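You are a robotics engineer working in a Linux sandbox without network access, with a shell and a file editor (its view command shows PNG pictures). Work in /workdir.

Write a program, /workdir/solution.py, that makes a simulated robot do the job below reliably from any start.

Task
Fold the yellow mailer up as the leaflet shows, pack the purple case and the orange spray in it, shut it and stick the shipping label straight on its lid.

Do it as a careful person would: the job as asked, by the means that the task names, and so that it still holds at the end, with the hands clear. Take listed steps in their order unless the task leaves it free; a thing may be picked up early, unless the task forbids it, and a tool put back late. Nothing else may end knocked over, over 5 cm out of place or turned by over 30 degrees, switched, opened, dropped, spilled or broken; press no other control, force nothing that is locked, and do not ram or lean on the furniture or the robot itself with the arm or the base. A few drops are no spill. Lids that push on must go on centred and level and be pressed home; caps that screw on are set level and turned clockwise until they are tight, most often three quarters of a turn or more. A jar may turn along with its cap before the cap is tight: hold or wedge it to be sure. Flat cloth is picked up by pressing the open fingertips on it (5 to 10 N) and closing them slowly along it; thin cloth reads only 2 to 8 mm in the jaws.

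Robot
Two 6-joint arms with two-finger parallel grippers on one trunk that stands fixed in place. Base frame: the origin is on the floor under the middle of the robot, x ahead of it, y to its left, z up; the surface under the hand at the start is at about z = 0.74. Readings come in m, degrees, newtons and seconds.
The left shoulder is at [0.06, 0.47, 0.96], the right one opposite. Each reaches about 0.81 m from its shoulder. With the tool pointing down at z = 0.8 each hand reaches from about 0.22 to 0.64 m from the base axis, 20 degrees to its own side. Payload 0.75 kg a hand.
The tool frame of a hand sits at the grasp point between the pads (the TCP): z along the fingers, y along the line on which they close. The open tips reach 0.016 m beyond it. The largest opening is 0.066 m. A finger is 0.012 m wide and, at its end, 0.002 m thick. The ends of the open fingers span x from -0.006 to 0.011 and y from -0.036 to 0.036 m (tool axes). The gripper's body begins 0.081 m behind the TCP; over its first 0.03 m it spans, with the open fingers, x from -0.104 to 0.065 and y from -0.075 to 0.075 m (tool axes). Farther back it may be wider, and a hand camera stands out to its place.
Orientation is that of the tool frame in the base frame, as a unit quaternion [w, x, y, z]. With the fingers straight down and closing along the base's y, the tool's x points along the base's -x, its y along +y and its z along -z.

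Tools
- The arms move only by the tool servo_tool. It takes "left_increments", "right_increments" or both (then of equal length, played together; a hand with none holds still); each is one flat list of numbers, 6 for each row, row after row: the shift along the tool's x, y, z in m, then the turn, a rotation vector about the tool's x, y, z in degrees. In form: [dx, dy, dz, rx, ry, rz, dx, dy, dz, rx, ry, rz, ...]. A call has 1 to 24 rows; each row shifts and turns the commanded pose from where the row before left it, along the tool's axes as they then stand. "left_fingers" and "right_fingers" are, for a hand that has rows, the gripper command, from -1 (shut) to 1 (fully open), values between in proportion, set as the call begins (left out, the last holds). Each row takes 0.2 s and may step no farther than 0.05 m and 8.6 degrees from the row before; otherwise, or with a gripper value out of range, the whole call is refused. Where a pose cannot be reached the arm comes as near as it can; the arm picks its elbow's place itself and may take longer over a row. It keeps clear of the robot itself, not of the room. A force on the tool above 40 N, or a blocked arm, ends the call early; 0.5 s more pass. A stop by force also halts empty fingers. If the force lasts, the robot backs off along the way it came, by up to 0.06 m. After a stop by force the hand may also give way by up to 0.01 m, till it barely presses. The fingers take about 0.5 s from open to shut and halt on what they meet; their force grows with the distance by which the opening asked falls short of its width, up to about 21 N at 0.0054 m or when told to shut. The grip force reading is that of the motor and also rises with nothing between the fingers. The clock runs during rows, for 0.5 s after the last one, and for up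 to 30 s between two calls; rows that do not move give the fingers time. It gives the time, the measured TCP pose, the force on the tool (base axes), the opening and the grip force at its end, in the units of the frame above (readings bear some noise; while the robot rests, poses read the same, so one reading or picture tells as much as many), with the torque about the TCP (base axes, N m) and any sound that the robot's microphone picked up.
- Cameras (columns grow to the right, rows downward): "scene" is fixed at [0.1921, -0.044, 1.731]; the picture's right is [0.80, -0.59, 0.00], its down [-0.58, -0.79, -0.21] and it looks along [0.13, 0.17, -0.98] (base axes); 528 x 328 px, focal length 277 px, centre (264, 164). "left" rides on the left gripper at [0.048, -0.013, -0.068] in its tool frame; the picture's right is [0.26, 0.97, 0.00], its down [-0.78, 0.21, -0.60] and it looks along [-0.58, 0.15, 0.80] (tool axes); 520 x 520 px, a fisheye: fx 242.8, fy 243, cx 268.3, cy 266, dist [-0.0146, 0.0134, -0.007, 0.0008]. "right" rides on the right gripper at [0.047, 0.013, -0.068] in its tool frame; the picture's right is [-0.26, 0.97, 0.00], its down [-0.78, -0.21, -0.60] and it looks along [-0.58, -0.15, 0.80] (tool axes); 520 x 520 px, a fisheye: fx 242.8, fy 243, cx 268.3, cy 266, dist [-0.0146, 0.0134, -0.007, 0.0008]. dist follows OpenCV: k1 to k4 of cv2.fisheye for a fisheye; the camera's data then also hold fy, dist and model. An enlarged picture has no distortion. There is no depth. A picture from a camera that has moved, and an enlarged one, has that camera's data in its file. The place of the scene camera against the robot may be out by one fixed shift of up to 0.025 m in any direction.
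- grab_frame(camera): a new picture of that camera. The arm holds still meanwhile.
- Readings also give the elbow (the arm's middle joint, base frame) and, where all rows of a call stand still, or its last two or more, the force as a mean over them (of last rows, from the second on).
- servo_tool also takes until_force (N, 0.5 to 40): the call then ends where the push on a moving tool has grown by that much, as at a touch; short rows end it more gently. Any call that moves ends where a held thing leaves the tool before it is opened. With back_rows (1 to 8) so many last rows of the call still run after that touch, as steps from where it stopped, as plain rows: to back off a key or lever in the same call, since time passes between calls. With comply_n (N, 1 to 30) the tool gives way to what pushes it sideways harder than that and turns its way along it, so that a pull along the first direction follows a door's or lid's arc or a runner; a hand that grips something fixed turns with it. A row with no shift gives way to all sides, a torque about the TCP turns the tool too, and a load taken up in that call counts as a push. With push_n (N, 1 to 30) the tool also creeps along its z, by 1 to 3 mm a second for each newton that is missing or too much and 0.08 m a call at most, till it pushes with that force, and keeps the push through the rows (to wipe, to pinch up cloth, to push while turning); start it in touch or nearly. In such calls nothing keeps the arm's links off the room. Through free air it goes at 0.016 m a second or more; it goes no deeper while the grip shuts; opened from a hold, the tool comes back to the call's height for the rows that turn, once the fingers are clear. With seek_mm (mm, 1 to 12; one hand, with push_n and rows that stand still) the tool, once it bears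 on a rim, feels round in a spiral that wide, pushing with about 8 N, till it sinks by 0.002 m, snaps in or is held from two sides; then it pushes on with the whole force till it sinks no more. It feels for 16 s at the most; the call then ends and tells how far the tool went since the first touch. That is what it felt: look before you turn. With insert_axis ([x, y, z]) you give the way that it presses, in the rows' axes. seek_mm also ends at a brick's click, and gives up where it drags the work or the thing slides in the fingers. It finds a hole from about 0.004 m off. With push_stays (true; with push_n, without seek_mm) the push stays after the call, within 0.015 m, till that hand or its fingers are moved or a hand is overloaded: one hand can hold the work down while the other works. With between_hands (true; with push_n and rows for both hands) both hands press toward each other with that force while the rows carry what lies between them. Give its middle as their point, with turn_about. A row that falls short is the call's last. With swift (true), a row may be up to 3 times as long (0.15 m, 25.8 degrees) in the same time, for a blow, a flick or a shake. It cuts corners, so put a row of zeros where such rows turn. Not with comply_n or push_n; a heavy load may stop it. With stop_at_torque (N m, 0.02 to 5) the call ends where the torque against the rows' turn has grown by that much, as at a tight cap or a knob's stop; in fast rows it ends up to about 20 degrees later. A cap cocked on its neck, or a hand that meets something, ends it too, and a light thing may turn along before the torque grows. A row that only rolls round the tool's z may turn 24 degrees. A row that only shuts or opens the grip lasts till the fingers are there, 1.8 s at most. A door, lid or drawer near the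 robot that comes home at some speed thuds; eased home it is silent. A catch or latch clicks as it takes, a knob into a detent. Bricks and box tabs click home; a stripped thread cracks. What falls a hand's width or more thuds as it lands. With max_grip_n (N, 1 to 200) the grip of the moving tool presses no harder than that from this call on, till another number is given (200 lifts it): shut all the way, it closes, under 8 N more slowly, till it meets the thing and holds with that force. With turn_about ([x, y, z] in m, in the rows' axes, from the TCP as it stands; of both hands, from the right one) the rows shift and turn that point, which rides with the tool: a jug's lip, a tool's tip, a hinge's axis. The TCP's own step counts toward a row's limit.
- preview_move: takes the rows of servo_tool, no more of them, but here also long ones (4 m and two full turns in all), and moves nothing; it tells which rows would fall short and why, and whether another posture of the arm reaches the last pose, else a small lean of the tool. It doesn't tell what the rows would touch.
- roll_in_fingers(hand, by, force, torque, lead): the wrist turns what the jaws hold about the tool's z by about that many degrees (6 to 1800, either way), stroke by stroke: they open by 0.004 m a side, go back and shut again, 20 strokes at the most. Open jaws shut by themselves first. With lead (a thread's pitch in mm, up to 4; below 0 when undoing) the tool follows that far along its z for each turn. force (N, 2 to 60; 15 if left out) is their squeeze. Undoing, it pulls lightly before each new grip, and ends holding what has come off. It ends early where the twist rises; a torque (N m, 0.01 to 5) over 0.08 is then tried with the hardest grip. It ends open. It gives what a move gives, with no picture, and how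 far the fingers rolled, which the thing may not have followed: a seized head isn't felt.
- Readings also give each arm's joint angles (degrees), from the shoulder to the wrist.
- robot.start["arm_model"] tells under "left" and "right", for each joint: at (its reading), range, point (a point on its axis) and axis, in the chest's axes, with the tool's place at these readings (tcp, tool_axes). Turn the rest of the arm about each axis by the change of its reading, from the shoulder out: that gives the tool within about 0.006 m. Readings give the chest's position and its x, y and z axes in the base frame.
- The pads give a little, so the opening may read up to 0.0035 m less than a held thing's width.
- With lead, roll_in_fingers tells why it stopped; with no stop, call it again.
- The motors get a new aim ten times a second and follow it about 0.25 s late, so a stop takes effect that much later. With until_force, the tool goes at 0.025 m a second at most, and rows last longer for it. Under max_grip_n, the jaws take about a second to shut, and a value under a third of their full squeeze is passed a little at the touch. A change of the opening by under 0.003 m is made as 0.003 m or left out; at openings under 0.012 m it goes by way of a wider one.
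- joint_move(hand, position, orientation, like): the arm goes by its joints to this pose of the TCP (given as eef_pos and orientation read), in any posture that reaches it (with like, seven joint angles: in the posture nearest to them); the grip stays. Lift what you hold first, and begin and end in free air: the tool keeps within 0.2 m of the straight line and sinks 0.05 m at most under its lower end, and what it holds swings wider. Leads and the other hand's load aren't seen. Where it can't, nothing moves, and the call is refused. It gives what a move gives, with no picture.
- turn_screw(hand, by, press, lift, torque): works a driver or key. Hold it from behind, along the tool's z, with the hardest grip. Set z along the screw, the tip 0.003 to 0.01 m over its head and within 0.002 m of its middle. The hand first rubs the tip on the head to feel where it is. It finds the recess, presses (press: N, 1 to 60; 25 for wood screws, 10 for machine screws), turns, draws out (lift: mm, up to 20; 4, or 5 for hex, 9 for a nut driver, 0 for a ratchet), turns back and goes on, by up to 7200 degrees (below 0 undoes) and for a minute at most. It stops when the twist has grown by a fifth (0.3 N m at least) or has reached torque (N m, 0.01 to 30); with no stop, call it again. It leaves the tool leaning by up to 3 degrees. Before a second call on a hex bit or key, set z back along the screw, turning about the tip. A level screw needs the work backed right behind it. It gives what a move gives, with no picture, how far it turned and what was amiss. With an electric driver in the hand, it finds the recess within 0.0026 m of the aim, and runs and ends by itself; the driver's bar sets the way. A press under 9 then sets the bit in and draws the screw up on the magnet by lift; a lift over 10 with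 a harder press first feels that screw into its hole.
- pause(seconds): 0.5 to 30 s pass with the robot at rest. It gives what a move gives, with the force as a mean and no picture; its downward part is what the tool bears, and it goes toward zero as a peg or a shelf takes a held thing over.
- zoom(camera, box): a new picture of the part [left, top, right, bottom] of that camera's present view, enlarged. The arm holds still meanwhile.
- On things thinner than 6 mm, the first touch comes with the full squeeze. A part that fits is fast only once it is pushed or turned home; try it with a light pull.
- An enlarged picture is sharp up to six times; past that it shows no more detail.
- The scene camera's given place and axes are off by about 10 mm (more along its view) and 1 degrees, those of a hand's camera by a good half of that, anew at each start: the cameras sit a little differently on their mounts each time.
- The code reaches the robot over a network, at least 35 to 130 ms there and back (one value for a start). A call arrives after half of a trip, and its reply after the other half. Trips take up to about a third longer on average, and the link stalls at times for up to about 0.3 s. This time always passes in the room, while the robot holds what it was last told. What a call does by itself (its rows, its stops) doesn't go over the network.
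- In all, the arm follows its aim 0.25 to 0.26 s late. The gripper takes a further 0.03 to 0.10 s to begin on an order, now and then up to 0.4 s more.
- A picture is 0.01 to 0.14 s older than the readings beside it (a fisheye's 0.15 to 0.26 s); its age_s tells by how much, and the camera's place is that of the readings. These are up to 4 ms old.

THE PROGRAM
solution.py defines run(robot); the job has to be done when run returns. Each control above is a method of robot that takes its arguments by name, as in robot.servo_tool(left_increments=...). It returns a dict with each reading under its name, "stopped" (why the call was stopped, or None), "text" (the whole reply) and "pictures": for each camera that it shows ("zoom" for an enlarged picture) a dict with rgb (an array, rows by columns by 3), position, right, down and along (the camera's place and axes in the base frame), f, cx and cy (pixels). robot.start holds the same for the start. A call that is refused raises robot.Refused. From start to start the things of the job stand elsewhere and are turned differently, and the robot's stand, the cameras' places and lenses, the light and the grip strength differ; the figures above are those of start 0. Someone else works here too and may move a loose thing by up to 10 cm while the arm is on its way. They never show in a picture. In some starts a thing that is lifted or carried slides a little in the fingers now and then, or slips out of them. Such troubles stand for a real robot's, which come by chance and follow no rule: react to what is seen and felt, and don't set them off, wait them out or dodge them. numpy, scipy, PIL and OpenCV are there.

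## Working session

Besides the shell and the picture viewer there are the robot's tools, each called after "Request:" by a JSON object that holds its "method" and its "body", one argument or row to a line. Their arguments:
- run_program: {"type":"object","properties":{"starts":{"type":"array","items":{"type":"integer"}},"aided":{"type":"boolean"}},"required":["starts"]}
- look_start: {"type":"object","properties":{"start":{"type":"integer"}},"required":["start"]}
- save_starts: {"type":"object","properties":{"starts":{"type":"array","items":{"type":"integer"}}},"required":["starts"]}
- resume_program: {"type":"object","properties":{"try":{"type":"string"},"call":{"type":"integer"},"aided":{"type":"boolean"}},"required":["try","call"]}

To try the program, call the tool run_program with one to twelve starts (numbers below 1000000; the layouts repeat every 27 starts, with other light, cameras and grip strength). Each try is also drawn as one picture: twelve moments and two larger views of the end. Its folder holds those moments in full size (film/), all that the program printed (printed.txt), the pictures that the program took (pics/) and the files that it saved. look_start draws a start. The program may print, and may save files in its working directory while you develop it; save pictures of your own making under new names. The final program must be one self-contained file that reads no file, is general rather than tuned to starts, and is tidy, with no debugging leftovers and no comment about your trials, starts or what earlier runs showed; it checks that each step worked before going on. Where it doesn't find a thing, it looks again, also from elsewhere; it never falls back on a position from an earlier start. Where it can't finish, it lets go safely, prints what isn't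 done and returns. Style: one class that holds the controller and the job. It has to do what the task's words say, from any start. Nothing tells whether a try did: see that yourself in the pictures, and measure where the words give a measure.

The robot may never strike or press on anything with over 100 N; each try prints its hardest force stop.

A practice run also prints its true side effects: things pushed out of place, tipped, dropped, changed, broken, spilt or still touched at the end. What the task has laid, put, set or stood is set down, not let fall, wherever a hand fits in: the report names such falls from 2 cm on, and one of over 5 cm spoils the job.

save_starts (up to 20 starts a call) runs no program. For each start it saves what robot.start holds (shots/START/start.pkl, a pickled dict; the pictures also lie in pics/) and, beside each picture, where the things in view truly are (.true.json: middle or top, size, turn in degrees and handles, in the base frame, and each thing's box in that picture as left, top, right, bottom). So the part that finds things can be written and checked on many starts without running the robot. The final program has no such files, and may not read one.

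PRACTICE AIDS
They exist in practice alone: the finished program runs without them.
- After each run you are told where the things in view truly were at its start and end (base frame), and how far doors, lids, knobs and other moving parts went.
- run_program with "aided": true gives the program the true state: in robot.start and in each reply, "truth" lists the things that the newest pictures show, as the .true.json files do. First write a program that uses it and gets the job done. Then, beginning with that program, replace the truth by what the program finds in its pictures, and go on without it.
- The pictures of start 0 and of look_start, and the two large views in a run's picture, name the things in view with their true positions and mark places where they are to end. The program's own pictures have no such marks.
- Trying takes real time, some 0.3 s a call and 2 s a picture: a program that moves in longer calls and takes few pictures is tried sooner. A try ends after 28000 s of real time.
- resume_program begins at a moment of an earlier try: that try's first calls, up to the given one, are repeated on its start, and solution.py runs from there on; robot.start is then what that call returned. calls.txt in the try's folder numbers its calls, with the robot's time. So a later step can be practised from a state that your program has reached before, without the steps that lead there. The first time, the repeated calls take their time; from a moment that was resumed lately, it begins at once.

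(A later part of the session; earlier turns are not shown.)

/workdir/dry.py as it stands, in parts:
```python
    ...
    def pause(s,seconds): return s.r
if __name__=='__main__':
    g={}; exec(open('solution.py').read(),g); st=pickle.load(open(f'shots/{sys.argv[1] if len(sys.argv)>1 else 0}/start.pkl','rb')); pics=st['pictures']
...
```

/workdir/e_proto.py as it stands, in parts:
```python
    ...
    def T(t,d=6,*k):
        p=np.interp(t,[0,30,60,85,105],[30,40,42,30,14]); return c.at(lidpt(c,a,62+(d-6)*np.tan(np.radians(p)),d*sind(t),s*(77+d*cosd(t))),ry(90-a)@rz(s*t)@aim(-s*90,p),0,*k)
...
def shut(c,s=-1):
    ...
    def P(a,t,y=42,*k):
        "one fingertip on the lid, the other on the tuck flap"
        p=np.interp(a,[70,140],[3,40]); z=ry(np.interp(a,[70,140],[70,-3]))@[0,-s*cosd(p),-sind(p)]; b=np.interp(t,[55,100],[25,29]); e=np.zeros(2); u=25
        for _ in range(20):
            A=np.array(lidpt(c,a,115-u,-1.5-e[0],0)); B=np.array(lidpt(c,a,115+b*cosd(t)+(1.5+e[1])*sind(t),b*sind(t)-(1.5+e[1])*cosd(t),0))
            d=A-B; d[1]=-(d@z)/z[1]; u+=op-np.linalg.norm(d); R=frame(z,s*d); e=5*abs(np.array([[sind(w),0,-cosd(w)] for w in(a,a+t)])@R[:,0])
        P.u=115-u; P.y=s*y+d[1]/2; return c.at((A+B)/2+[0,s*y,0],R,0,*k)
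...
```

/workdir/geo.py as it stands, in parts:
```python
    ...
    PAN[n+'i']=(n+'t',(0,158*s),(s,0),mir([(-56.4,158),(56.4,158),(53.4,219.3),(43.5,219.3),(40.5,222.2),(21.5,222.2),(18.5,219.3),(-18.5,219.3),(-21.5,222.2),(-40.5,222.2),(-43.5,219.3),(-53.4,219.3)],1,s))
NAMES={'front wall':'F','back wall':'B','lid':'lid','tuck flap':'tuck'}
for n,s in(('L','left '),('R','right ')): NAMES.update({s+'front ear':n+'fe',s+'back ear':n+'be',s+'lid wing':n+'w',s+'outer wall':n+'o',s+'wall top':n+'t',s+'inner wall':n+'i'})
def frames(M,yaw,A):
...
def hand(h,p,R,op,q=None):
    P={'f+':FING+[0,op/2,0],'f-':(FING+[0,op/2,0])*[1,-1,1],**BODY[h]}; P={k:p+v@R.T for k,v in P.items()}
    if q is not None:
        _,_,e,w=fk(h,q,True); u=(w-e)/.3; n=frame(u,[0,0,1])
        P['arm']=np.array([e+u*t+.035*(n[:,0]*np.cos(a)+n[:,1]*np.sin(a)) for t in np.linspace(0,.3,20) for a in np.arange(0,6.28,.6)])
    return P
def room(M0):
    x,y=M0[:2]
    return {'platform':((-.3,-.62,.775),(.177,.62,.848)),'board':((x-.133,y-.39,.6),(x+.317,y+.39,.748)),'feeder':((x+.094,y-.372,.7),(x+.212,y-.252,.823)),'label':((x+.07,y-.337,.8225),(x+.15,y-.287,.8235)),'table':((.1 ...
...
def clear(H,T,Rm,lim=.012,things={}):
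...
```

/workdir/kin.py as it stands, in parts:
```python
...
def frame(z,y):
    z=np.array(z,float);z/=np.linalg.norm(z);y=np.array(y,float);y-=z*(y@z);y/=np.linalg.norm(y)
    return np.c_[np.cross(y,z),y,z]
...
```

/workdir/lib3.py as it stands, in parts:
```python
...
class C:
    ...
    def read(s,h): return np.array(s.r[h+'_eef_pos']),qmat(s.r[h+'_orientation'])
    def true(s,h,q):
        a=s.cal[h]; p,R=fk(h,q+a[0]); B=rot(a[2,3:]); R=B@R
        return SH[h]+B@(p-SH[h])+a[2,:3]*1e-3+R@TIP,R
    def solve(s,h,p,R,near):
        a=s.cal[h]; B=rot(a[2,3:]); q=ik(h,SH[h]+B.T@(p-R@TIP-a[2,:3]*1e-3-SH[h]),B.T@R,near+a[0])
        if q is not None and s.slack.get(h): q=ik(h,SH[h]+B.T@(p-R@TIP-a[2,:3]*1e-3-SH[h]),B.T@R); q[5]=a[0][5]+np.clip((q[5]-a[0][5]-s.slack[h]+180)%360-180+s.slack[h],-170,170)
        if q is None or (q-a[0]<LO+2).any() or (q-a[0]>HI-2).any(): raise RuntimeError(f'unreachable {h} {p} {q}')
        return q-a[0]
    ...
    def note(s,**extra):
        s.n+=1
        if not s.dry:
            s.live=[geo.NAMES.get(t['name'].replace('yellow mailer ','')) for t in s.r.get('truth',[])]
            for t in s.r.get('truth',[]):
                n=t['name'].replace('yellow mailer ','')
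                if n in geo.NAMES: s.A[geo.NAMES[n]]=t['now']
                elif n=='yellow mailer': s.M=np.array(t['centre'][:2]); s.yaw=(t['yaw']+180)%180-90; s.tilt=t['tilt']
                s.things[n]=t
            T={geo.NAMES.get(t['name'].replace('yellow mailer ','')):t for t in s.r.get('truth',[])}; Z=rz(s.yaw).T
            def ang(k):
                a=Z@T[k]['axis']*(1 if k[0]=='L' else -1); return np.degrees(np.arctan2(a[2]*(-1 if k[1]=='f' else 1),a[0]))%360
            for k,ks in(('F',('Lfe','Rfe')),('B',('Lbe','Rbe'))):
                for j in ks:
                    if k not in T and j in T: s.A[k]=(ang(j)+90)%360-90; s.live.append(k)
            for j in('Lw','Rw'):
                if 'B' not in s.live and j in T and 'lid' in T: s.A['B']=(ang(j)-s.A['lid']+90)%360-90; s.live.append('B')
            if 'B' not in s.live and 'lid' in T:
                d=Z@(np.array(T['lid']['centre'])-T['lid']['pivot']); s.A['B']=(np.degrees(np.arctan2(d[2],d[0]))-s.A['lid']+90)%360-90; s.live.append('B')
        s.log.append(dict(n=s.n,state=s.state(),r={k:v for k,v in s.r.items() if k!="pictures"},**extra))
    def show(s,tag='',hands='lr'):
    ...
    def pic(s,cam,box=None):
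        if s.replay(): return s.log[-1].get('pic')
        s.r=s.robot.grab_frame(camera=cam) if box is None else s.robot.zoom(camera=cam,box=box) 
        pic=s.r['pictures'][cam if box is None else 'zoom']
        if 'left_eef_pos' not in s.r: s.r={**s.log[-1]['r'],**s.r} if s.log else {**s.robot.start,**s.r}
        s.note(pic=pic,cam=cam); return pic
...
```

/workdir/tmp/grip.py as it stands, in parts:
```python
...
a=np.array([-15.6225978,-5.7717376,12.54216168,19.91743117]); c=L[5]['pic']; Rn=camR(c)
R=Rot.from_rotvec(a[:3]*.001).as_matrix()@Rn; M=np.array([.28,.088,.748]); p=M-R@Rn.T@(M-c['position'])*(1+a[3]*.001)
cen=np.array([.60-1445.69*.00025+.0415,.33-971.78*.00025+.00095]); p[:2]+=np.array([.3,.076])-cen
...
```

View /workdir/tmp/a.png

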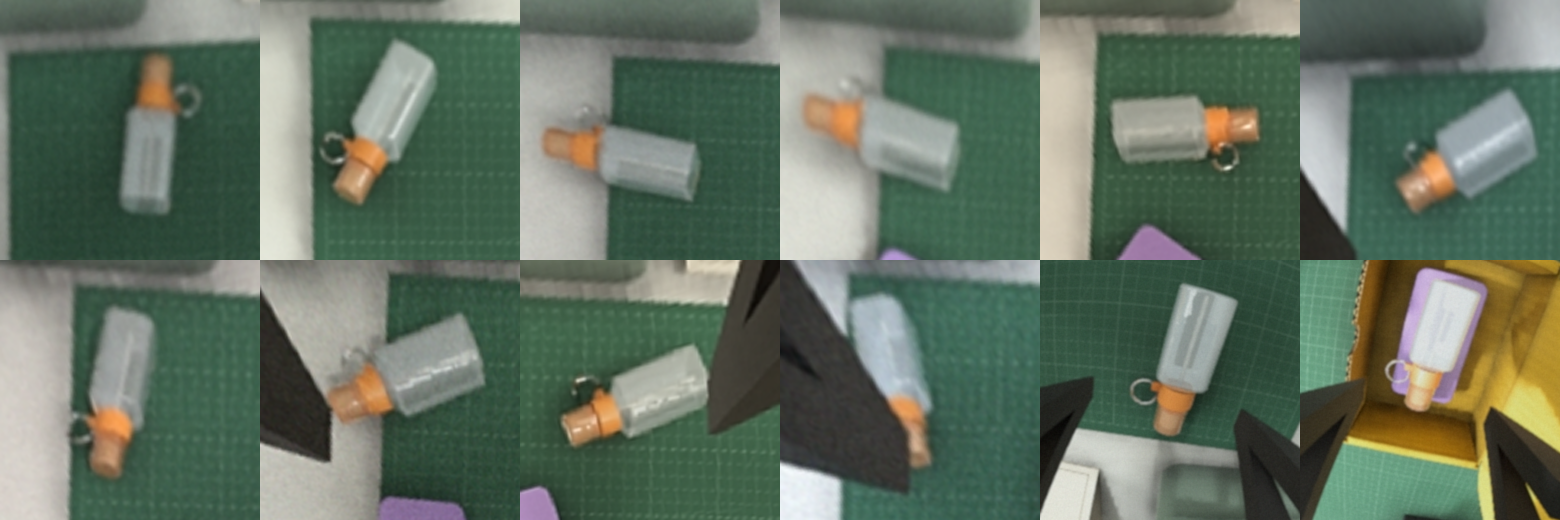

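```bash
mkdir -p /workdir/src && cd /workdir/src && cat > 1_head.py <<'E'
"""Fold the yellow mailer, pack the purple case and the orange spray, shut it and label it.

Lengths are in millimetres and angles in degrees. The mailer's frame has its origin on the mat
under the middle of the mailer's floor, x toward the lid and y to the left. A pose is the point
between the fingertips together with the tool's axes.
"""
import cv2
import numpy as np
from scipy.ndimage import map_coordinates
from scipy.spatial import cKDTree
from scipy.spatial.transform import Rotation

LEFT, RIGHT, SCENE = 1, -1, 0
HANDS = (LEFT, RIGHT)
NAME = {LEFT: "left", RIGHT: "right", SCENE: "scene"}

MAT = 748.0          # height of the packing mat
FEEDER = 823.0       # height of the label on its feeder
TIP = 17.0           # from the TCP to the fingertips
WRIST = 199.7        # from the wrist to the TCP
LOWEST = np.array([-173, -102, 4, -173, 6, -170])
HIGHEST = np.array([173, 68, 170, 173, 124, 170])
LEVEL = np.array([[0, 0, 1], [0, 1, 0], [-1, 0, 0.0]])

# A joint trails its command by: friction, friction that grows with the load, an offset, sag under
# the load and a drifting rest. First guesses for each joint, and how far they may be out.
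TRAIL = np.array([[.17, 0, 0, 0, 0], [.9, .07, -.22, -.14, 0], [.38, .03, 0, -.1, 0],
                  [.2, 0, -.3, -.2, 0], [.12, .2, .12, -.5, 0], [.2, 0, .25, 0, 0]])
TRAIL_SPREAD = np.array([[.07, 0, .07, 0, .1], [.2, .03, .25, .04, .1], [.12, .03, .15, .08, .1],
                         [.1, .1, .3, .3, .1], [.08, .1, .12, .2, .1], [.1, 0, .3, 0, .1]])
TRAIL_NOISE = np.array([.13, .15, .18, .4, .2, .4])


def sin(angle):
    return np.sin(np.radians(angle))


def cos(angle):
    return np.cos(np.radians(angle))


def bearing(y, x):
    return np.degrees(np.arctan2(y, x))


def wrap(angle, period=360):
    return (angle + period / 2) % period - period / 2


def rx(angle):
    c, s = cos(angle), sin(angle)
    return np.array([[1, 0, 0], [0, c, -s], [0, s, c]])


def ry(angle):
    c, s = cos(angle), sin(angle)
    return np.array([[c, 0, s], [0, 1, 0], [-s, 0, c]])


def rz(angle):
    c, s = cos(angle), sin(angle)
    return np.array([[c, -s, 0], [s, c, 0], [0, 0, 1]])


def turn(vector):
    return Rotation.from_rotvec(np.radians(vector)).as_matrix()


def turn_of(matrix):
    return np.degrees(Rotation.from_matrix(matrix).as_rotvec())


def aim(heading, dip, roll=0):
    """Tool axes with the fingers toward a heading and dipped; unrolled, the jaws are level."""
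    return rz(heading) @ ry(dip) @ rx(roll) @ LEVEL


def upright(heading, to_x=0, to_y=0):
    """Tool axes with the fingers down, leaning by some degrees toward x and y."""
    return turn([to_y, -to_x, 0]) @ aim(heading, 90)


def along(fingers, jaws):
    """Tool axes from the direction of the fingers and the line on which they close."""
    z = np.asarray(fingers, float) / np.linalg.norm(fingers)
    x = np.cross(jaws, z)
    x /= np.linalg.norm(x)
    return np.c_[x, np.cross(z, x), z]


def cut_blank():
    """Panels of the blank: parent, a point on the crease, the crease's axis and the outline."""
    def mirrored(half):
        return np.array(half + [(x, -y) for x, y in half[::-1]], float)

    front = [(-111.4, .1), (-112.8, 5.2), (-116.7, 9.2), (-122.1, 10.8), (-122.2, 85.3), (-59, 85.3)]
    tuck = [(237, 72.7), (271.9, 72.7), (280.3, 71), (287.5, 66.2), (292.2, 59.1), (293.9, 50.7)]
    ear = np.array([(62.1, 85), (119.9, 85), (118.1, 115.2), (103.8, 140), (66, 140), (62.1, 135.6)])
    wing = np.array([(124.8, 77), (125.9, 85.9), (129.8, 94.6), (136.4, 103.7), (146.7, 113.7),
                     (160.9, 124), (173, 131.1), (211.3, 131.2), (230.6, 77)])
    outer = mirrored([(88, 60.7), (152.3, 60.7)])[:, ::-1]
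    top = mirrored([(151, 56.4), (158, 56.2)])[:, ::-1]
    inner = mirrored([(158, 56.2), (219.3, 53.4), (219.3, 43.5), (222.2, 40.5), (222.2, 21.5),
                      (219.3, 18.5)])[:, ::-1]
    panels = {"floor": (None, (0, 0, 0), (0, 0, 0), mirrored([(-59, 88), (59, 88)])),
              "front": ("floor", (-59, 0, 0), (0, 1, 0), mirrored(front)),
              "back": ("floor", (59, 0, 0), (0, -1, 0), mirrored([(59, 85.3), (122.9, 85.3)])),
              "lid": ("back", (122, 0, 0), (0, -1, 0), mirrored([(122, 77.8), (237.7, 77.8)])),
              "tuck": ("lid", (237, 0, 0), (0, -1, 0), mirrored(tuck))}
    for side in HANDS:
        for name, parent, y, outline in (
                ("front ear", "front", 85, ear * [-1, 1]), ("back ear", "back", 85, ear),
                ("wing", "lid", 77, wing), ("outer", "floor", 88, outer),
                ("top", (side, "outer"), 151, top), ("inner", (side, "top"), 158, inner)):
            panels[side, name] = (parent, (0, side * y, 0), (side, 0, 0), outline * [1, side])
    return panels


def trace_edges(panels):
    """Points along both faces' edges: where, the edge's direction and the panel's number."""
    points, tangents, owners, strips = [], [], [], []
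    for number, (*_, outline) in enumerate(panels.values()):
        rims = []
        for a, b in zip(outline, np.roll(outline, -1, 0)):
            count = int(np.linalg.norm(b - a) / 3) + 1
            rim = len(points) + 2 * np.arange(count)
            for share in (np.arange(count) + .5) / count:
                points += [(*(a + (b - a) * share), face) for face in (1.5, -1.5)]
            tangents += [(*(b - a) / np.linalg.norm(b - a), 0)] * 2 * count
            owners += [number] * 2 * count
            strips.append(np.r_[rim, rim[::-1] + 1])
            rims.append(rim)
        strips += [np.concatenate(rims), np.concatenate(rims) + 1]
    return np.array(points), np.array(tangents), np.array(owners), strips


PANELS = cut_blank()
CREASES = list(PANELS)[1:]
POINTS, TANGENTS, OWNERS, STRIPS = trace_edges(PANELS)

# What is estimated from the pictures: the mailer's place (x, y, turn), the angle of each crease,
# each arm's errors (joint zeros, camera mount, base) and the scene camera's error.
PLACE = np.arange(3)
FOLD = {name: 3 + number for number, name in enumerate(CREASES)}
RIG = {LEFT: np.arange(19, 37), RIGHT: np.arange(37, 55), SCENE: np.arange(55, 61)}
ARM_SPREAD = [2] * 6 + [6] * 3 + [.7] * 3 + [4] * 3 + [.7] * 3
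SPREAD = np.array([100, 100, 5] + [.2] * len(CREASES) + ARM_SPREAD * 2 + [20] * 3 + [1.2] * 3)


class MailerJob:
    """The controller of both arms, what it sees, and the steps of the job."""

    def __init__(self, robot):
        self.robot = robot
        self.reading = dict(robot.start)
        self.heard = ""
        self.belief = np.zeros(len(SPREAD))
        self.doubt = np.diag(SPREAD ** 2.0)
        self.views = []
        self.command = {side: self.joints(side) for side in HANDS}
        self.goal = dict(self.command)
        self.slack = {side: np.zeros(6) for side in HANDS}
        self.trail = {side: TRAIL.copy() for side in HANDS}
        self.trail_doubt = {side: np.array([np.diag(s ** 2) for s in TRAIL_SPREAD]) for side in HANDS}

E
cat > 2_arm.py <<'E'
    # ------------------------------------------------------------------ kinematics

    @staticmethod
    def links(side, q):
        """Shoulder, elbow and wrist, the six joint axes and the tool's axes at these joints."""
        shoulder = np.array([60, side * 470, 960.0])
        upper = rz(q[0]) @ ry(q[1])
        fore = upper @ ry(q[2] - 90)
        rolled = fore @ rx(q[3])
        axes = rolled @ ry(q[4]) @ rx(q[5]) @ LEVEL
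        elbow = shoulder + upper @ [60, 0, 300]
        hinges = np.array([[0, 0, 1], upper[:, 1], upper[:, 1], fore[:, 0], rolled[:, 1], axes[:, 2]])
        return shoulder, elbow, elbow + 300 * fore[:, 0], hinges, axes

    def forward(self, side, q):
        """TCP and tool axes as the robot reckons them."""
        _, _, wrist, _, axes = self.links(side, q)
        return wrist + WRIST * axes[:, 2], axes

    @staticmethod
    def inverse(side, tcp, axes):
        """Joints for a TCP as the robot reckons it, the wrist always bent the same way."""
        x, y, z = tcp - WRIST * axes[:, 2] - [60, side * 470, 960]
        span, upper, crook = np.linalg.norm([x, y, z]), np.hypot(60, 300), bearing(60, 300)
        if span > upper + 299.5:
            raise RuntimeError(f"the {NAME[side]} hand cannot reach that far")
        lift = np.degrees(np.arccos((upper ** 2 + span ** 2 - 300 ** 2) / (2 * upper * span)))
        bend = np.degrees(np.arccos((span ** 2 - upper ** 2 - 300 ** 2) / (2 * upper * 300)))
        waist, shoulder, elbow = bearing(y, x), bearing(np.hypot(x, y), z) - lift - crook, bend + crook
        m = (rz(waist) @ ry(shoulder + elbow - 90)).T @ axes @ LEVEL.T
        return np.array([waist, shoulder, elbow, bearing(m[1, 0], -m[2, 0]),
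                         bearing(np.hypot(m[1, 0], m[2, 0]), m[0, 0]), bearing(m[0, 1], m[0, 2])])

    def joints(self, side):
        """The arm's present joints, taken from the finely resolved pose reading."""
        w, x, y, z = self.reading[NAME[side] + "_orientation"]
        tcp = 1000 * np.array(self.reading[NAME[side] + "_eef_pos"])
        return self.inverse(side, tcp, Rotation.from_quat([x, y, z, w]).as_matrix())

    def true_pose(self, side, q, errors=None):
        """Where the fingertips truly are at these joint readings."""
        errors = self.belief[RIG[side]] if errors is None else errors
        shoulder, _, wrist, _, axes = self.links(side, q + errors[:6])
        base = turn(errors[15:])
        return shoulder + errors[12:15] + base @ (wrist + (WRIST + TIP) * axes[:, 2] - shoulder), base @ axes

    def joints_for(self, side, tip, axes, roll=0.0):
        """Joint readings for a true pose; the last joint is counted on from near `roll`."""
        errors = self.belief[RIG[side]]
        shoulder, base = np.array([60, side * 470, 960]), turn(errors[15:])
        tcp = shoulder + base.T @ (tip - TIP * axes[:, 2] - errors[12:15] - shoulder)
        q = self.inverse(side, tcp, base.T @ axes) - errors[:6]
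        q[5] = roll + wrap(q[5] - roll)
        if (q < LOWEST)[:5].any() or (q > HIGHEST)[:5].any():
            raise RuntimeError(f"the {NAME[side]} arm cannot take that posture")
        return q

    def pose(self, side):
        return self.true_pose(side, self.joints(side))

    def aimed(self, side):
        return self.true_pose(side, self.goal[side])

    def opening(self, side):
        return 1000 * self.reading[NAME[side] + "_opening"]

    # ------------------------------------------------------------------ soft joints

    def trail_terms(self, side, q):
        shoulder, elbow, wrist, hinges, axes = self.links(side, q)
        pivots = np.array([shoulder, shoulder, elbow, wrist, wrist, wrist])
        load = -np.array([0, 6.5, 3.6, 0, 0, 0])
        for mass, centre, carried in ((.8, shoulder + .68 * (elbow - shoulder), 2),
                                      (.73, elbow + .62 * (wrist - elbow), 3),
                                      (.95, wrist + axes @ [-13, 0, 105], 6)):
            torque = (hinges * np.cross(centre - pivots, [0, 0, -.00981 * mass])).sum(1)
            load[:carried] += torque[:carried]
        slack = self.slack[side]
        bearing_load = np.where([0, 1, 1, 0, 0, 0], load, abs(load))
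        return np.c_[slack, slack * bearing_load, np.ones(6), load, np.ones(6)]

    def lead(self, side, q):
        """How far the command must lead for the joints to come to rest at q."""
        return (self.trail_terms(side, q) * self.trail[side]).sum(1)

    def learn_trail(self, side, travelled):
        """Refine the lead from where the arm came to rest in free air."""
        q = self.joints(side)
        kept = np.exp(-travelled / 25)
        fade = np.array([1, 1, 1, 1, kept])
        for joint, terms in enumerate(self.trail_terms(side, q)):
            weights, doubt = self.trail[side][joint], self.trail_doubt[side][joint]
            weights *= fade
            doubt *= np.outer(fade, fade)
            doubt[4, 4] += (1 - kept ** 2) * .15 ** 2 + .03 ** 2
            if abs(self.slack[side][joint]) == 1:
                gain = doubt @ terms / (terms @ doubt @ terms + TRAIL_NOISE[joint] ** 2)
                weights += gain * np.clip(self.command[side][joint] - q[joint] - terms @ weights, -.8, .8)
                doubt -= np.outer(gain, terms @ doubt)

    # ------------------------------------------------------------------ motion

    def call(self, control, **arguments):
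        reply = getattr(self.robot, control)(**arguments)
        self.reading.update(reply)
        return reply

    def wait(self, seconds):
        self.call("pause", seconds=seconds)

    def row(self, side, start, end):
        (p, a), (r, b) = self.forward(side, start), self.forward(side, end)
        return np.r_[a.T @ (r - p) / 1000, turn_of(a.T @ b)]

    def send(self, queue, openings):
        """Play joint commands as servo rows, going on where only the grip's watch ends a call."""
        fingers = {NAME[side] + "_fingers": width / 33 - 1 for side, width in openings.items()}
        self.heard, restarts = "", 0
        while queue:
            rows, origin = {side: [] for side in queue[0]}, []
            for number, commands in enumerate(queue):
                whole = [self.row(side, self.command[side], q) for side, q in commands.items()]
                parts = 1 + int(max(max(np.linalg.norm(r[:3]) / .046, np.linalg.norm(r[3:]) / 8.2) for r in whole))
                if len(origin) + parts > 24:
                    break
                for side, q in commands.items():
                    stations = np.linspace(self.command[side], q, parts + 1)
                    rows[side] += [self.row(side, a, b) for a, b in zip(stations, stations[1:])]
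                    self.command[side] = q
                origin += [number] * parts
            increments = {NAME[side] + "_increments": np.ravel(r).tolist() for side, r in rows.items()}
            reply = self.call("servo_tool", **increments, **fingers)
            self.heard += reply["text"]
            done, stop = origin[-1] + 1, reply["stopped"]
            if stop or "out of reach" in reply["text"]:
                queue = [{**self.command, **commands} for commands in queue]
                self.command = {side: self.joints(side) for side in HANDS}
                restarts += 1
                if not stop or "left the tool" not in stop or restarts > 3:
                    self.goal = dict(self.command)
                    raise RuntimeError(stop or "a pose was out of reach")
                done = origin[int(stop.split("row ")[1].split()[0]) - 1]
            queue = queue[done:]

    def play(self, tracks, openings, free):
        """Run the arms along their joint tracks, each command leading by what the joint trails."""
        start, queue = dict(self.goal), []
        for number in range(max(map(len, tracks.values()))):
            queue.append({})
            for side, track in tracks.items():
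                before = np.clip(self.goal[side], LOWEST, HIGHEST)
                self.goal[side] = track[min(number, len(track) - 1)]
                q = np.clip(self.goal[side], LOWEST, HIGHEST)
                self.slack[side] = np.clip(self.slack[side] + (q - before) / .15, -1, 1)
                queue[-1][side] = q + self.lead(side, q)
        self.send(queue, {side: width for side, width in openings.items() if width is not None})
        for side in tracks if free else ():
            self.learn_trail(side, abs(self.goal[side] - start[side]).max())

    def line(self, side, poses, step, swivel=6):
        """Joint track along straight lines through the poses."""
        (tip, axes), track = self.aimed(side), [self.goal[side]]
        for end, end_axes in poses:
            swing = turn_of(axes.T @ end_axes)
            count = int(max(np.linalg.norm(end - tip) / step, np.linalg.norm(swing) / swivel) - 1e-6) + 1
            for share in np.arange(1, count + 1) / count:
                track.append(self.joints_for(side, tip + (end - tip) * share, axes @ turn(swing * share), track[-1][5]))
            tip, axes = end, end_axes
        if abs(np.diff(track, axis=0)).max() > 45:
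            raise RuntimeError(f"the {NAME[side]} wrist cannot follow that line")
        return track[1:]

    def move(self, side, *poses, opening=None, step=25, swivel=6, free=False):
        """Straight moves of one hand; `free` says that it ends without load."""
        self.play({side: self.line(side, poses, step, swivel)}, {side: opening}, free)

    def move_both(self, left, right, step=25, swivel=6, free=False):
        self.play({LEFT: self.line(LEFT, left, step, swivel), RIGHT: self.line(RIGHT, right, step, swivel)}, {}, free)

    def travel(self, side, pose, opening=None, roll=0.0):
        """A move by the joints through free air, for changes of posture."""
        start, end = np.clip(self.goal[side], LOWEST, HIGHEST), self.joints_for(side, *pose, roll)
        way = np.linspace(start, np.clip(end, LOWEST, HIGHEST), 11)
        rows = np.array([self.row(side, a, b) for a, b in zip(way, way[1:])])
        count = 1 + int(max(10 * np.linalg.norm(rows[:, :3], axis=1).max() / .03,
                            10 * np.linalg.norm(rows[:, 3:], axis=1).max() / 7.5, abs(end - start).max() / 10))
        self.play({side: list(np.linspace(start, end, count + 1)[1:])}, {side: opening}, True)

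    def grip(self, side, opening):
        self.play({side: [self.goal[side]]}, {side: opening}, False)

    def back_off(self, side, distance, rise=0):
        """Withdraw along the fingers, then upward."""
        tip, axes = self.aimed(side)
        tip = tip - distance * axes[:, 2]
        self.move(side, (tip, axes), (tip + [0, 0, rise], axes), free=True)

E
cat > 3_see.py <<'E'
    # ------------------------------------------------------------------ the mailer's model

    @property
    def place(self):
        return self.belief[PLACE]

    def fold(self, crease):
        return self.belief[FOLD[crease]]

    def at(self, point, axes, pad=0.0, edge=3.5):
        """The pose that brings a spot of the fingertips to a point of the mailer's frame.

        The spot lies `pad` along the jaws' line and `edge` across it.
        """
        x, y, yaw = self.place
        axes = rz(yaw) @ axes
        return [x, y, MAT] + rz(yaw) @ np.asarray(point, float) - axes @ [edge, pad, 0], axes

    def in_mailer(self, point):
        x, y, yaw = self.place
        return (np.asarray(point) - [x, y, MAT]) @ rz(yaw)

    @staticmethod
    def panel_frames(belief):
        """Rotation and shift that carry each panel from the flat blank to where it is."""
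        frames = {"floor": (rz(belief[2]), np.array([*belief[:2], MAT + 1.5]))}
        for name in CREASES:
            parent, pivot, axis, _ = PANELS[name]
            (axes, shift), bend = frames[parent], turn(np.multiply(axis, belief[FOLD[name]]))
            frames[name] = (axes @ bend, shift + axes @ (pivot - bend @ pivot))
        return frames

    def on(self, panel, x, y, folds):
        """A point of the flat blank in the mailer's frame, were these creases so folded."""
        belief = self.belief.copy()
        belief[[FOLD[name] for name in folds]] = list(folds.values())
        axes, shift = self.panel_frames(belief)[panel]
        return self.in_mailer(axes @ [x, y, 0] + shift)

    def edge_points(self, belief):
        axes, shifts = (np.array(part)[OWNERS] for part in zip(*self.panel_frames(belief).values()))
        return np.einsum("nij,nj->ni", axes, POINTS) + shifts, np.einsum("nij,nj->ni", axes, TANGENTS)

    # ------------------------------------------------------------------ pictures

    def make_view(self, camera, picture):
        """A picture with its colour masks and the points where yellow card meets the green mat."""
        u, _, v = np.linalg.svd(np.c_[picture["right"], picture["down"], picture["along"]])
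        view = dict(picture, camera=camera, told=(1000 * np.array(picture["position"]), u @ v))
        if camera != SCENE:
            view["joints"] = self.joints(camera)
        rgb = cv2.GaussianBlur(picture["rgb"].astype(np.float32), (0, 0), .8)
        hue, saturation, value = view["hsv"] = cv2.split(cv2.cvtColor(rgb, cv2.COLOR_RGB2HSV))
        view["yellow"] = (hue > 30) & (hue < 62) & (saturation > .45) & (value > 40)
        view["green"] = (hue > 95) & (hue < 185) & (saturation > .2) & (value > 22) & (value < 190)
        warmth = rgb[..., 0] - rgb[..., 2]
        slope = np.dstack([cv2.Sobel(warmth, cv2.CV_32F, 1 - k, k) / 8 for k in (0, 1)])
        steep = np.linalg.norm(slope, axis=2)
        rows, columns = np.nonzero(steep > 6)
        spots, peak = np.c_[columns, rows].astype(float), steep[rows, columns]
        inward = slope[rows, columns] / peak[:, None]
        before, after = self.sample(steep, spots - inward, 1), self.sample(steep, spots + inward, 1)
        keep = ((peak >= before) & (peak > after) & self.sample(view["yellow"], spots + 3 * inward)
                & self.sample(view["green"], spots - 3.5 * inward))
        offset = (before - after)[keep] / (before - 2 * peak + after)[keep] / 2
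        view["spots"], view["inward"] = spots[keep] + inward[keep] * offset[:, None], inward[keep]
        return view

    @staticmethod
    def sample(image, pixels, order=0):
        return map_coordinates(image, [pixels[..., 1], pixels[..., 0]], order=order)

    def photograph(self, camera, points=None):
        """A new view; the scene camera enlarges the part around the points, or around the mailer."""
        if camera != SCENE:
            return self.make_view(camera, self.call("grab_frame", camera=NAME[camera])["pictures"][NAME[camera]])
        points = self.edge_points(self.belief)[0] if points is None else points
        pixels = self.project(self.overview, self.camera_pose(self.overview), points)
        size = self.overview["rgb"].shape[1::-1]
        low = np.clip(pixels.min(0) - 14, 0, np.subtract(size, 50))
        high = np.clip(pixels.max(0) + 14, low + 50, size)
        box = [int(edge) for edge in (*low, *high)]
        return self.make_view(SCENE, self.call("zoom", camera="scene", box=box)["pictures"]["zoom"])

    def camera_pose(self, view, belief=None):
        """Where the camera of a view truly was."""
        errors = (self.belief if belief is None else belief)[RIG[view["camera"]]]
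        position, axes = view["told"]
        if view["camera"] == SCENE:
            return position + errors[:3], turn(errors[3:]) @ axes
        tcp, told = self.forward(view["camera"], view["joints"])
        tip, tool = self.true_pose(view["camera"], view["joints"], errors)
        mount = told.T @ (position - tcp) - [0, 0, TIP] + errors[6:9]
        return tip + tool @ mount, tool @ turn(errors[9:12]) @ told.T @ axes

    @staticmethod
    def project(view, pose, points):
        x, y, z = np.moveaxis((points - pose[0]) @ pose[1], -1, 0)
        if "dist" in view:
            radius = np.hypot(x, y) + 1e-9
            angle = np.arctan2(radius, z)
            scale = angle * np.polyval([*view["dist"][::-1], 1], np.minimum(angle, 1.5) ** 2) / radius
        else:
            scale = 1 / np.maximum(z, 1)
        return np.stack([view["cx"] + view["f"] * scale * x, view["cy"] + view.get("fy", view["f"]) * scale * y], -1)

    def plan_view(self, view, centre, height, reach, pitch=1.0):
        """The pixels of a level square around a centre; rows run along x, columns along y."""
        steps = np.arange(-reach, reach + pitch, pitch)
        x, y = np.meshgrid(centre[0] + steps, centre[1] + steps, indexing="ij")
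        grid = np.dstack([x, y, np.full_like(x, height)])
        return grid, self.project(view, self.camera_pose(view), grid)

    # ------------------------------------------------------------------ following the mailer

    def silhouette(self, view, pose, points, tangents):
        """Which edge points bound the mailer in a view, their pixels and the inward direction."""
        pixels = self.project(view, pose, points)
        height, width = view["yellow"].shape
        mask = np.zeros((2 * height, 2 * width), np.uint8)
        corners = np.clip(16 * pixels, -3e4, 3e4).round().astype(np.int32)
        for strip in STRIPS:
            cv2.fillPoly(mask, [corners[strip]], 1, shift=3)
        normal = (self.project(view, pose, points + tangents) - pixels) @ [[0, 1], [-1, 0]]
        normal /= np.linalg.norm(normal, axis=1, keepdims=True) + 1e-9
        ahead, behind = (self.sample(mask, 2 * pixels + k * normal).astype(int) for k in (2.2, -2.2))
        framed = ((pixels > 3) & (pixels < (width - 4, height - 4))).all(1)
        chosen = np.nonzero(framed & (ahead != behind))[0]
        return chosen, pixels[chosen], (normal * (ahead - behind)[:, None])[chosen]

    def twists(self, view, belief, frames):
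        """How each estimated value moves each panel against the camera: shift and turn a unit."""
        twists = np.zeros((len(PANELS), 6, len(belief)))
        degree = np.radians(1)
        twists[:, 0, 0] = twists[:, 1, 1] = 1
        twists[:, :, 2] = degree * np.array([belief[1], -belief[0], 0, 0, 0, 1])
        for number, name in enumerate(PANELS):
            while name != "floor":
                parent, pivot, axis, _ = PANELS[name]
                axes, shift = frames[parent]
                spin = degree * axes @ axis
                twists[number, :, FOLD[name]] = np.r_[np.cross(axes @ pivot + shift, spin), spin]
                name = parent
        position, axes = self.camera_pose(view, belief)
        for index in RIG[view["camera"]]:
            moved, turned = self.camera_pose(view, belief + .01 * (np.arange(len(belief)) == index))
            spin = 100 * degree * turn_of(turned @ axes.T)
            twists[:, :, index] = -np.r_[100 * (moved - position) + np.cross(position, spin), spin]
        return twists

    def evidence(self, view, belief, tolerance):
        """Normal equations that draw the model's outline onto the outline in one view."""
        pose = self.camera_pose(view, belief)
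        points, tangents = self.edge_points(belief)
        chosen, pixels, inward = self.silhouette(view, pose, points, tangents)
        if min(len(chosen), len(view["spots"])) < 30:
            return 0, 0
        gap, match = cKDTree(np.c_[pixels, 25 * inward]).query(np.c_[view["spots"], 25 * view["inward"]])
        points, pixels, inward, owners = points[chosen[match]], pixels[match], inward[match], OWNERS[chosen[match]]
        miss = ((view["spots"] - pixels) * inward).sum(1)
        scale = view["f"] / np.linalg.norm(points - pose[0], axis=1)
        allowed = np.maximum(tolerance * scale, 1)
        weight = (gap < 3 * allowed + 3 * scale + 8) / (1 + (miss / allowed) ** 2) ** 2 / (4 + scale ** 2)
        pull = np.stack([((self.project(view, pose, points + unit) - pixels) * inward).sum(1) for unit in np.eye(3)], 1)
        twists = self.twists(view, belief, self.panel_frames(belief))
        slopes = np.einsum("ni,nij->nj", np.c_[pull, np.cross(points, pull)], twists[owners])
        # Each picture has a small error of its own: the camera's shift and turn, and an edge bias.
        own = np.c_[.4 * pull, np.radians(.03 if view["camera"] == SCENE else .1) * np.cross(points - pose[0], pull),
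                    np.full(len(pull), .5)]
        table = np.c_[slopes, miss]
        shared = table.T @ (own * weight[:, None])
        normal = (table.T @ (table * weight[:, None])
                  - shared @ np.linalg.solve(own.T @ (own * weight[:, None]) + np.eye(7), shared.T))
        return normal[:-1, :-1], normal[:-1, -1]

    def agreement(self, belief):
        """Share of the outline, where nothing hides it, with card inside and mat outside."""
        points, tangents = self.edge_points(belief)
        right = seen = 0
        for view in self.views:
            pose = self.camera_pose(view, belief)
            chosen, pixels, inward = self.silhouette(view, pose, points, tangents)
            reach = inward * (2 + 2 * view["f"] / np.linalg.norm(points[chosen] - pose[0], axis=1))[:, None]
            (card_in, card_out), (mat_in, mat_out) = (
                [self.sample(view[colour], pixels + k * reach) for k in (1, -1)] for colour in ("yellow", "green"))
            right += (card_in & mat_out).sum()
            seen += (card_in & mat_out | mat_in | card_out).sum()
        return right / (seen + 30)

    def refine(self, start, doubt):
        """Fit the estimate to the views from a starting point; gives it, its doubt and its worth."""
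        belief, prior = start.copy(), np.linalg.inv(doubt)
        for tolerance in (16, 16, 10, 10, 6, 4, 2.5, 1.5, 1, .8, .8):
            normal, pull = prior, prior @ (self.belief - belief)
            for view in self.views:
                more, further = self.evidence(view, belief, tolerance)
                normal, pull = normal + more, pull + further
            belief = belief + np.linalg.solve(normal, pull)
        return belief, np.linalg.inv(normal), self.agreement(belief)

    def search(self, reach):
        """The estimate moved to the place at which the mailer covers the most yellow."""
        points = self.edge_points(self.belief)[0]
        middles = np.array([points[OWNERS == number].mean(0) for number in range(len(PANELS))])
        probes = self.in_mailer(np.r_[points[::23], (points + middles[OWNERS])[::41] / 2])
        steps = np.arange(-reach, reach + 1, 10)
        shifts = np.array([(x, y, 0) for x in steps for y in steps]) + [*self.place[:2], MAT]
        maps = [cv2.GaussianBlur(view["yellow"] - 1.0 * view["green"], (0, 0), 2) for view in self.views]
        best, found = -np.inf, self.belief.copy()
        for yaw in self.place[2] + np.arange(-32, 33, 8):
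            spread = shifts[:, None] + probes @ rz(yaw).T
            score = sum(self.sample(image, self.project(view, self.camera_pose(view), spread)).sum(1)
                        for view, image in zip(self.views, maps))
            if score.max() > best:
                best, found[PLACE] = score.max(), (*shifts[score.argmax(), :2], yaw)
        return found

    def update(self, loose, still=False):
        """Take the views into the estimate; `loose` creases may be far from where they are believed."""
        spread = np.zeros(len(SPREAD))
        if not still:
            spread[PLACE], spread[list(FOLD.values())] = (15, 15, 4), 1
            spread[[FOLD[name] for name in loose]] = 12
        doubt = self.doubt + np.diag(spread ** 2)
        fits = [self.refine(self.belief, doubt)]
        if fits[0][2] < .8:
            for name in loose:
                for change in (-30, 30):
                    start = max(fits, key=lambda fit: fit[2])[0].copy()
                    start[FOLD[name]] = self.fold(name) + change
                    fits.append(self.refine(start, doubt))
        if max(fit[2] for fit in fits) < .8:
            doubt[PLACE, PLACE] += np.square([80, 80, 20])
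            fits.append(self.refine(self.search(140), doubt))
        belief, doubt, worth = max(fits, key=lambda fit: fit[2])
        if worth > .6:
            self.belief, self.doubt = belief, doubt
        return worth > .6

    def look(self, expected=None, shift=(0, 0)):
        """Find the mailer anew, given what has been done to it since the last look."""
        expected = expected or {}
        self.belief[[FOLD[name] for name in expected]] = list(expected.values())
        self.belief[:2] += shift
        for _ in range(2):
            self.views = [self.photograph(camera) for camera in (SCENE, *HANDS)]
            if self.update(expected):
                return
        raise RuntimeError("the mailer does not look as it should")

E
```

```text
(no output)
```

```bash
cd /workdir/src && python3 - <<'P'
s=open('3_see.py').read()
s=s.replace("/ (4 + scale ** 2)","/ (4 * allowed ** 2 + scale ** 2)").replace("(16, 16, 10, 10, 6, 4, 2.5, 1.5, 1, .8, .8)","(24, 16, 16, 10, 10, 6, 4, 2.5, 1.5, 1, .8, .8)")
open('3_see.py','w').write(s)
P
cat > 4_fold.py <<'E'
    # ------------------------------------------------------------------ getting ready

    def park(self, side):
        """Raise a hand to its own side of the mailer, from where its camera watches it."""
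        self.travel(side, self.at((0, side * 200, 190), aim(-side * 85, 65)))

    def calibrate(self):
        """Learn the errors of arms and cameras from pictures of the flat blank."""
        self.overview = self.make_view(SCENE, self.robot.start["pictures"]["scene"])
        self.views, self.belief[PLACE] = [self.overview], (320, 110, 0)
        self.belief = self.search(220)
        self.update({}, still=True)
        taken = []
        for side in (RIGHT, LEFT):
            for x, y, z, heading, dip, roll in SURVEY[side]:
                self.travel(side, self.at((x, y, z), aim(heading, dip, roll)))
                self.wait(.5)
                self.views = [self.photograph(side)]
                if self.update({}, still=True):
                    taken += self.views
            if sum(view["camera"] == side for view in taken) < 5:
                raise RuntimeError(f"the {NAME[side]} hand's camera did not find the blank")
            self.park(side)
            self.views = [self.photograph(SCENE)]
            self.update({}, still=True)
        self.mat_end = self.find_mat_end(taken)

    def find_mat_end(self, views):
        """The x at which the mat ends behind the blank."""
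        ends = []
        for view in views:
            grid, pixels = self.plan_view(view, self.place[:2] + [300, 0], MAT, 200)
            green, bright = self.sample(view["green"], pixels), self.sample(view["hsv"][2], pixels) > 110
            end = green[:-8] & green[3:-5] & ~green[4:-4] & (bright & ~green & ~self.sample(view["yellow"], pixels))[8:]
            ends += list(grid[4:-4, :, 0][end])
        if len(ends) < 100:
            raise RuntimeError("the far edge of the mat was not seen")
        return np.median(ends) - .5

    # ------------------------------------------------------------------ front and back walls

    def slide_out(self):
        """Push the blank by its wings until the tuck flap overhangs the mat."""
        axes = {LEFT: aim(-60, 75), RIGHT: aim(70, 52)}
        goal = self.mat_end - 271

        def tips(x, z, y=122):
            return [[self.at((x, side * y, z), axes[side], edge=9)] for side in HANDS]

        for _ in range(3):
            for side, (pose,) in zip(HANDS, tips(138, 60)):
                self.travel(side, pose, opening=0)
            self.move_both(*tips(138, 8), step=10, free=True)
            self.move_both(*tips(138, -4), step=4)
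            self.belief[PLACE] = goal, self.place[1], 0
            self.move_both(*tips(155, -4), step=6)
            self.move_both(*tips(149, 40, 124), step=10)
            self.look()
            if self.place[0] > goal - 5:
                return
        raise RuntimeError("the blank did not slide to the mat's edge")

    def under_tuck(self, angle, radius, crease, roll, dip=0, heading=-90, y=52, pad=33):
        """Left fingertip under the tuck flap while all behind a crease is raised by an angle."""
        return self.at((crease + radius * cos(angle), y, 1.5 + radius * sin(angle)),
                       ry(-roll) @ aim(heading, dip, -90), pad)

    def crease_front(self):
        """Hold the front wall down and raise the rest, so that the wall springs up afterwards."""
        at, holder, scoop = self.at, upright(180, -3, 5), aim(-70, 40, -90)
        x = self.mat_end + 14 - self.place[0]

        def raised(angle):
            return self.under_tuck(angle, 322, -59, angle + 5, dip=1.5 * max(0, 30 - angle))

        self.move(RIGHT, at((100, -122, 110), aim(70, 60)))
        self.travel(RIGHT, at((-95, -22, 110), holder))
        self.travel(LEFT, at((x, 100, 50), scoop, 33), opening=66)
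        self.move_both([at((x, 90, 8), scoop, 33)], [at((-95, -22, 14), holder)], step=15, free=True)
        self.move_both([at((x, 85, -5), scoop, 33)], [at((-95, -22, -5), holder)], step=4)
        self.move(LEFT, at((x, 59, -5), scoop, 33), step=5)
        self.move(LEFT, at((x, 58, 8), scoop, 33), self.under_tuck(8, 338, -59, 8, 30, -80, 56),
                  self.under_tuck(20, 326, -59, 20, 15), step=8)
        self.move(LEFT, *map(raised, np.linspace(30, 80, 8)))
        self.wait(6)
        self.move(LEFT, *map(raised, (70, 60, 50, 40)))
        self.move(RIGHT, at((-98, -22, 40), holder), at((-100, -60, 110), holder))
        self.move(LEFT, raised(30), raised(20), self.under_tuck(10, 326, -59, 10, 30, -80, 56))

    def crease_back(self):
        """Hold the floor down and raise the lid, so that the back wall stays half up."""
        at, holder = self.at, upright(180, 0, 5)
        self.move(RIGHT, at((-42, -22, 75), holder), at((-42, -22, 15), holder), step=15)
        self.move(RIGHT, at((-42, -22, -5), holder), step=5)
        self.look({"front": 24, "back": 15, "lid": 2})
        self.move(LEFT, *[self.under_tuck(b, 205, 59, min(b, 85), max(0, 45 - b)) for b in np.linspace(25, 108, 10)])
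        self.move(LEFT, *[self.under_tuck(b, 205, 59, b) for b in (85, 70, 55)], self.under_tuck(45, 205, 59, 45, pad=0))
        self.move_both([self.under_tuck(45, 205, 59, 45, y=160, pad=0), self.under_tuck(60, 230, 59, 45, y=170, pad=0)],
                       [at((-42, -22, 70), holder)])
        self.look({"front": 24, "back": 43, "lid": 0})
        if min(self.fold("front") + 20, self.fold("back")) < 32:
            raise RuntimeError("the front and back walls did not take their creases")

    def square_up(self):
        """Push the back wall's foot with two fingertips: straight, and clear of the trunk."""
        at, axes = self.at, upright(180, 15)
        self.travel(RIGHT, at((-27, -135, 70), aim(82, 47)), opening=50)
        self.travel(LEFT, at((0, 150, 170), axes))
        self.move(LEFT, at((10, 0, 100), axes), at((25, 0, 30), axes), free=True)
        self.move(LEFT, at((35, 0, 6), axes, edge=9), step=8, free=True)
        self.belief[PLACE] = max(385, self.place[0] + 4), self.place[1], 0
        self.move(LEFT, at((61, 0, 6), axes, edge=9), step=8)
        self.move(LEFT, at((30, 0, 30), axes), at((10, 60, 150), axes))
        self.look({"front": self.fold("front"), "back": self.fold("back")})

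    def overfold(self, wall, way, pad=0):
        """Press a wall (-1 front, 1 back) far past upright and hold it, so that it stays upright."""
        for _ in range(10):
            tip, axes = self.pose(LEFT)
            x, _, z = self.in_mailer(tip + axes @ [3.5, pad, 0])
            angle = bearing(z - 1.5, wall * x - 59) + 4 + wall
            if angle > 156:
                break
            self.move(LEFT, way(min(angle + 14, 168)), step=4)
            self.wait(2)
        self.wait(10)

    def raise_front(self):
        """Fold the front wall up with a finger pad, the right hand holding the blank."""
        at, holder, high, first = self.at, aim(84, 48), upright(77, 15), self.fold("front")

        def pad(angle, gap=0):
            if angle < 110:
                under = np.interp(angle, [first - 8, 75], [28, 12])
                x, z = -63 - 63.2 * cos(angle) - gap + under * sin(20), 1.5 + 63.2 * sin(angle) - under * cos(20)
            else:
                x, z = -59 - 51 * cos(angle) - 2.5 * sin(angle), 1.5 + 51 * sin(angle) - 2.5 * cos(angle)
            return at((x, -30, z), upright(77, 20), 33)

        self.move(RIGHT, at((27, -122, 25), holder), opening=40, free=True)
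        self.travel(LEFT, at((-110, 40, 130), high, 33), opening=66, roll=-160)
        self.move(RIGHT, at((27, -122, -12), holder), step=10)
        self.move(LEFT, at((-128, -35, 60), high, 33), pad(first - 8, 2), step=10, free=True)
        self.move(LEFT, *map(pad, np.linspace(first - 6, 70, 9)), step=8)
        self.move(LEFT, *map(pad, np.linspace(77, 108, 6)), *map(pad, np.linspace(114, 150, 6)))
        self.overfold(-1, pad, 33)
        self.move(LEFT, *map(pad, (155, 140, 125, 110, 95, 85, 78)), at((-85, -35, 110), high, 33))
        self.move(RIGHT, at((27, -122, 25), holder))
        self.look({"front": 92, "back": self.fold("back"), (LEFT, "front ear"): -27, (RIGHT, "front ear"): -27})

    def raise_back(self):
        """Fold the back wall up by the lid, then by the wall itself."""
        at, holder, first = self.at, aim(82, 47), self.fold("back") - 3

        def push(angle, gap=0, y=None):
            radius, heading, dip, offset, across = (np.interp(angle, [40, 65, 85, 110, 125, 140], values) for values in (
                [192, 188, 170, 130, 100, 54], [-82, -108, -122, -122, -118, -108], [8, 4, 8, 28, 44, 66],
                [15, 8, 5, 4.5, 4.5, 4.5], [56, 52, 46, 35, 25, 15]))
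            return behind(angle, radius, offset + gap, y or across, aim(heading, dip, np.interp(angle, [65, 105], [-50, -90])))

        def release(angle):
            heading, dip, y, radius = (np.interp(angle, [90, 120, 145], values) for values in (
                [-128, -120, -108], [22, 40, 66], [56, 35, 15], [80, 70, 54]))
            return behind(angle, radius, 4.5, y, aim(heading, dip, -90))

        def behind(angle, radius, offset, y, axes):
            return at((59 + radius * cos(angle) + offset * sin(angle), y, 1.5 + radius * sin(angle) - offset * cos(angle)), axes)

        self.move(RIGHT, at((-27, -135, 25), holder), opening=50, free=True)
        self.move(RIGHT, at((-27, -135, -12), holder), step=10)
        self.travel(LEFT, at((0, 150, 190), upright(-90)), opening=0)
        self.travel(LEFT, push(first, 10, 190))
        self.move(LEFT, push(first - 2, 15, 110), push(first - 2, 15), step=12, free=True)
        self.move(LEFT, *map(push, np.linspace(first, 80, 6)))
        self.move(LEFT, *map(push, np.linspace(85, 125, 9)))
        self.move(LEFT, *map(push, np.linspace(129, 150, 6)))
        self.overfold(1, push)
        self.move(LEFT, *map(release, np.linspace(155, 95, 7)), release(78), at((110, 110, 120), aim(-120, 25, -70)),
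                  at((100, 170, 170), aim(-100, 20, -40)))
        self.look({"front": 92, "back": 92, "lid": 0, (LEFT, "back ear"): -27, (RIGHT, "back ear"): -27})

    def lean_lid(self):
        """Bend the lid back by its tuck flap, out of the way of all that follows."""
        back, first = self.fold("back"), self.fold("lid")

        def pinch(lid, y=50):
            folds = {"back": np.interp(lid, [-75, -25, first], [94, 97, back]), "lid": lid, "tuck": max(0, -.2 * lid)}
            return self.at(self.on("tuck", 264, y, folds), ry(-sum(folds.values())) @ aim(-90, 0, -90))

        self.move(LEFT, pinch(first, 150), pinch(first), opening=44, free=True)
        self.grip(LEFT, 0)
        self.move(LEFT, *map(pinch, np.linspace(-8, -75, 9)))
        self.wait(4)
        self.move(LEFT, *map(pinch, np.linspace(-68, -38, 4)))
        self.grip(LEFT, 44)
        self.move(LEFT, pinch(-38, 150))
        self.travel(LEFT, self.at((110, 190, 120), aim(-100, 45)))
        self.look({"front": self.fold("front"), "back": 90, "lid": -24, "tuck": 0})

    # ------------------------------------------------------------------ ears

    def at_ear(self, side, wall, inward, outward, swing, dip=52, height=15):
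        """Shut fingertips by an ear: so far inward of its wall and outward of its crease."""
        lean = min(self.fold("front" if wall < 0 else "back"), 92)
        roll = -45 if wall < 0 else np.interp(outward, [-14, 31], [-35 if side == LEFT else -50, 0])
        point = (wall * (59 + height * cos(lean) - inward * sin(lean)), side * (85 + outward),
                 1.5 + height * sin(lean) + inward * cos(lean))
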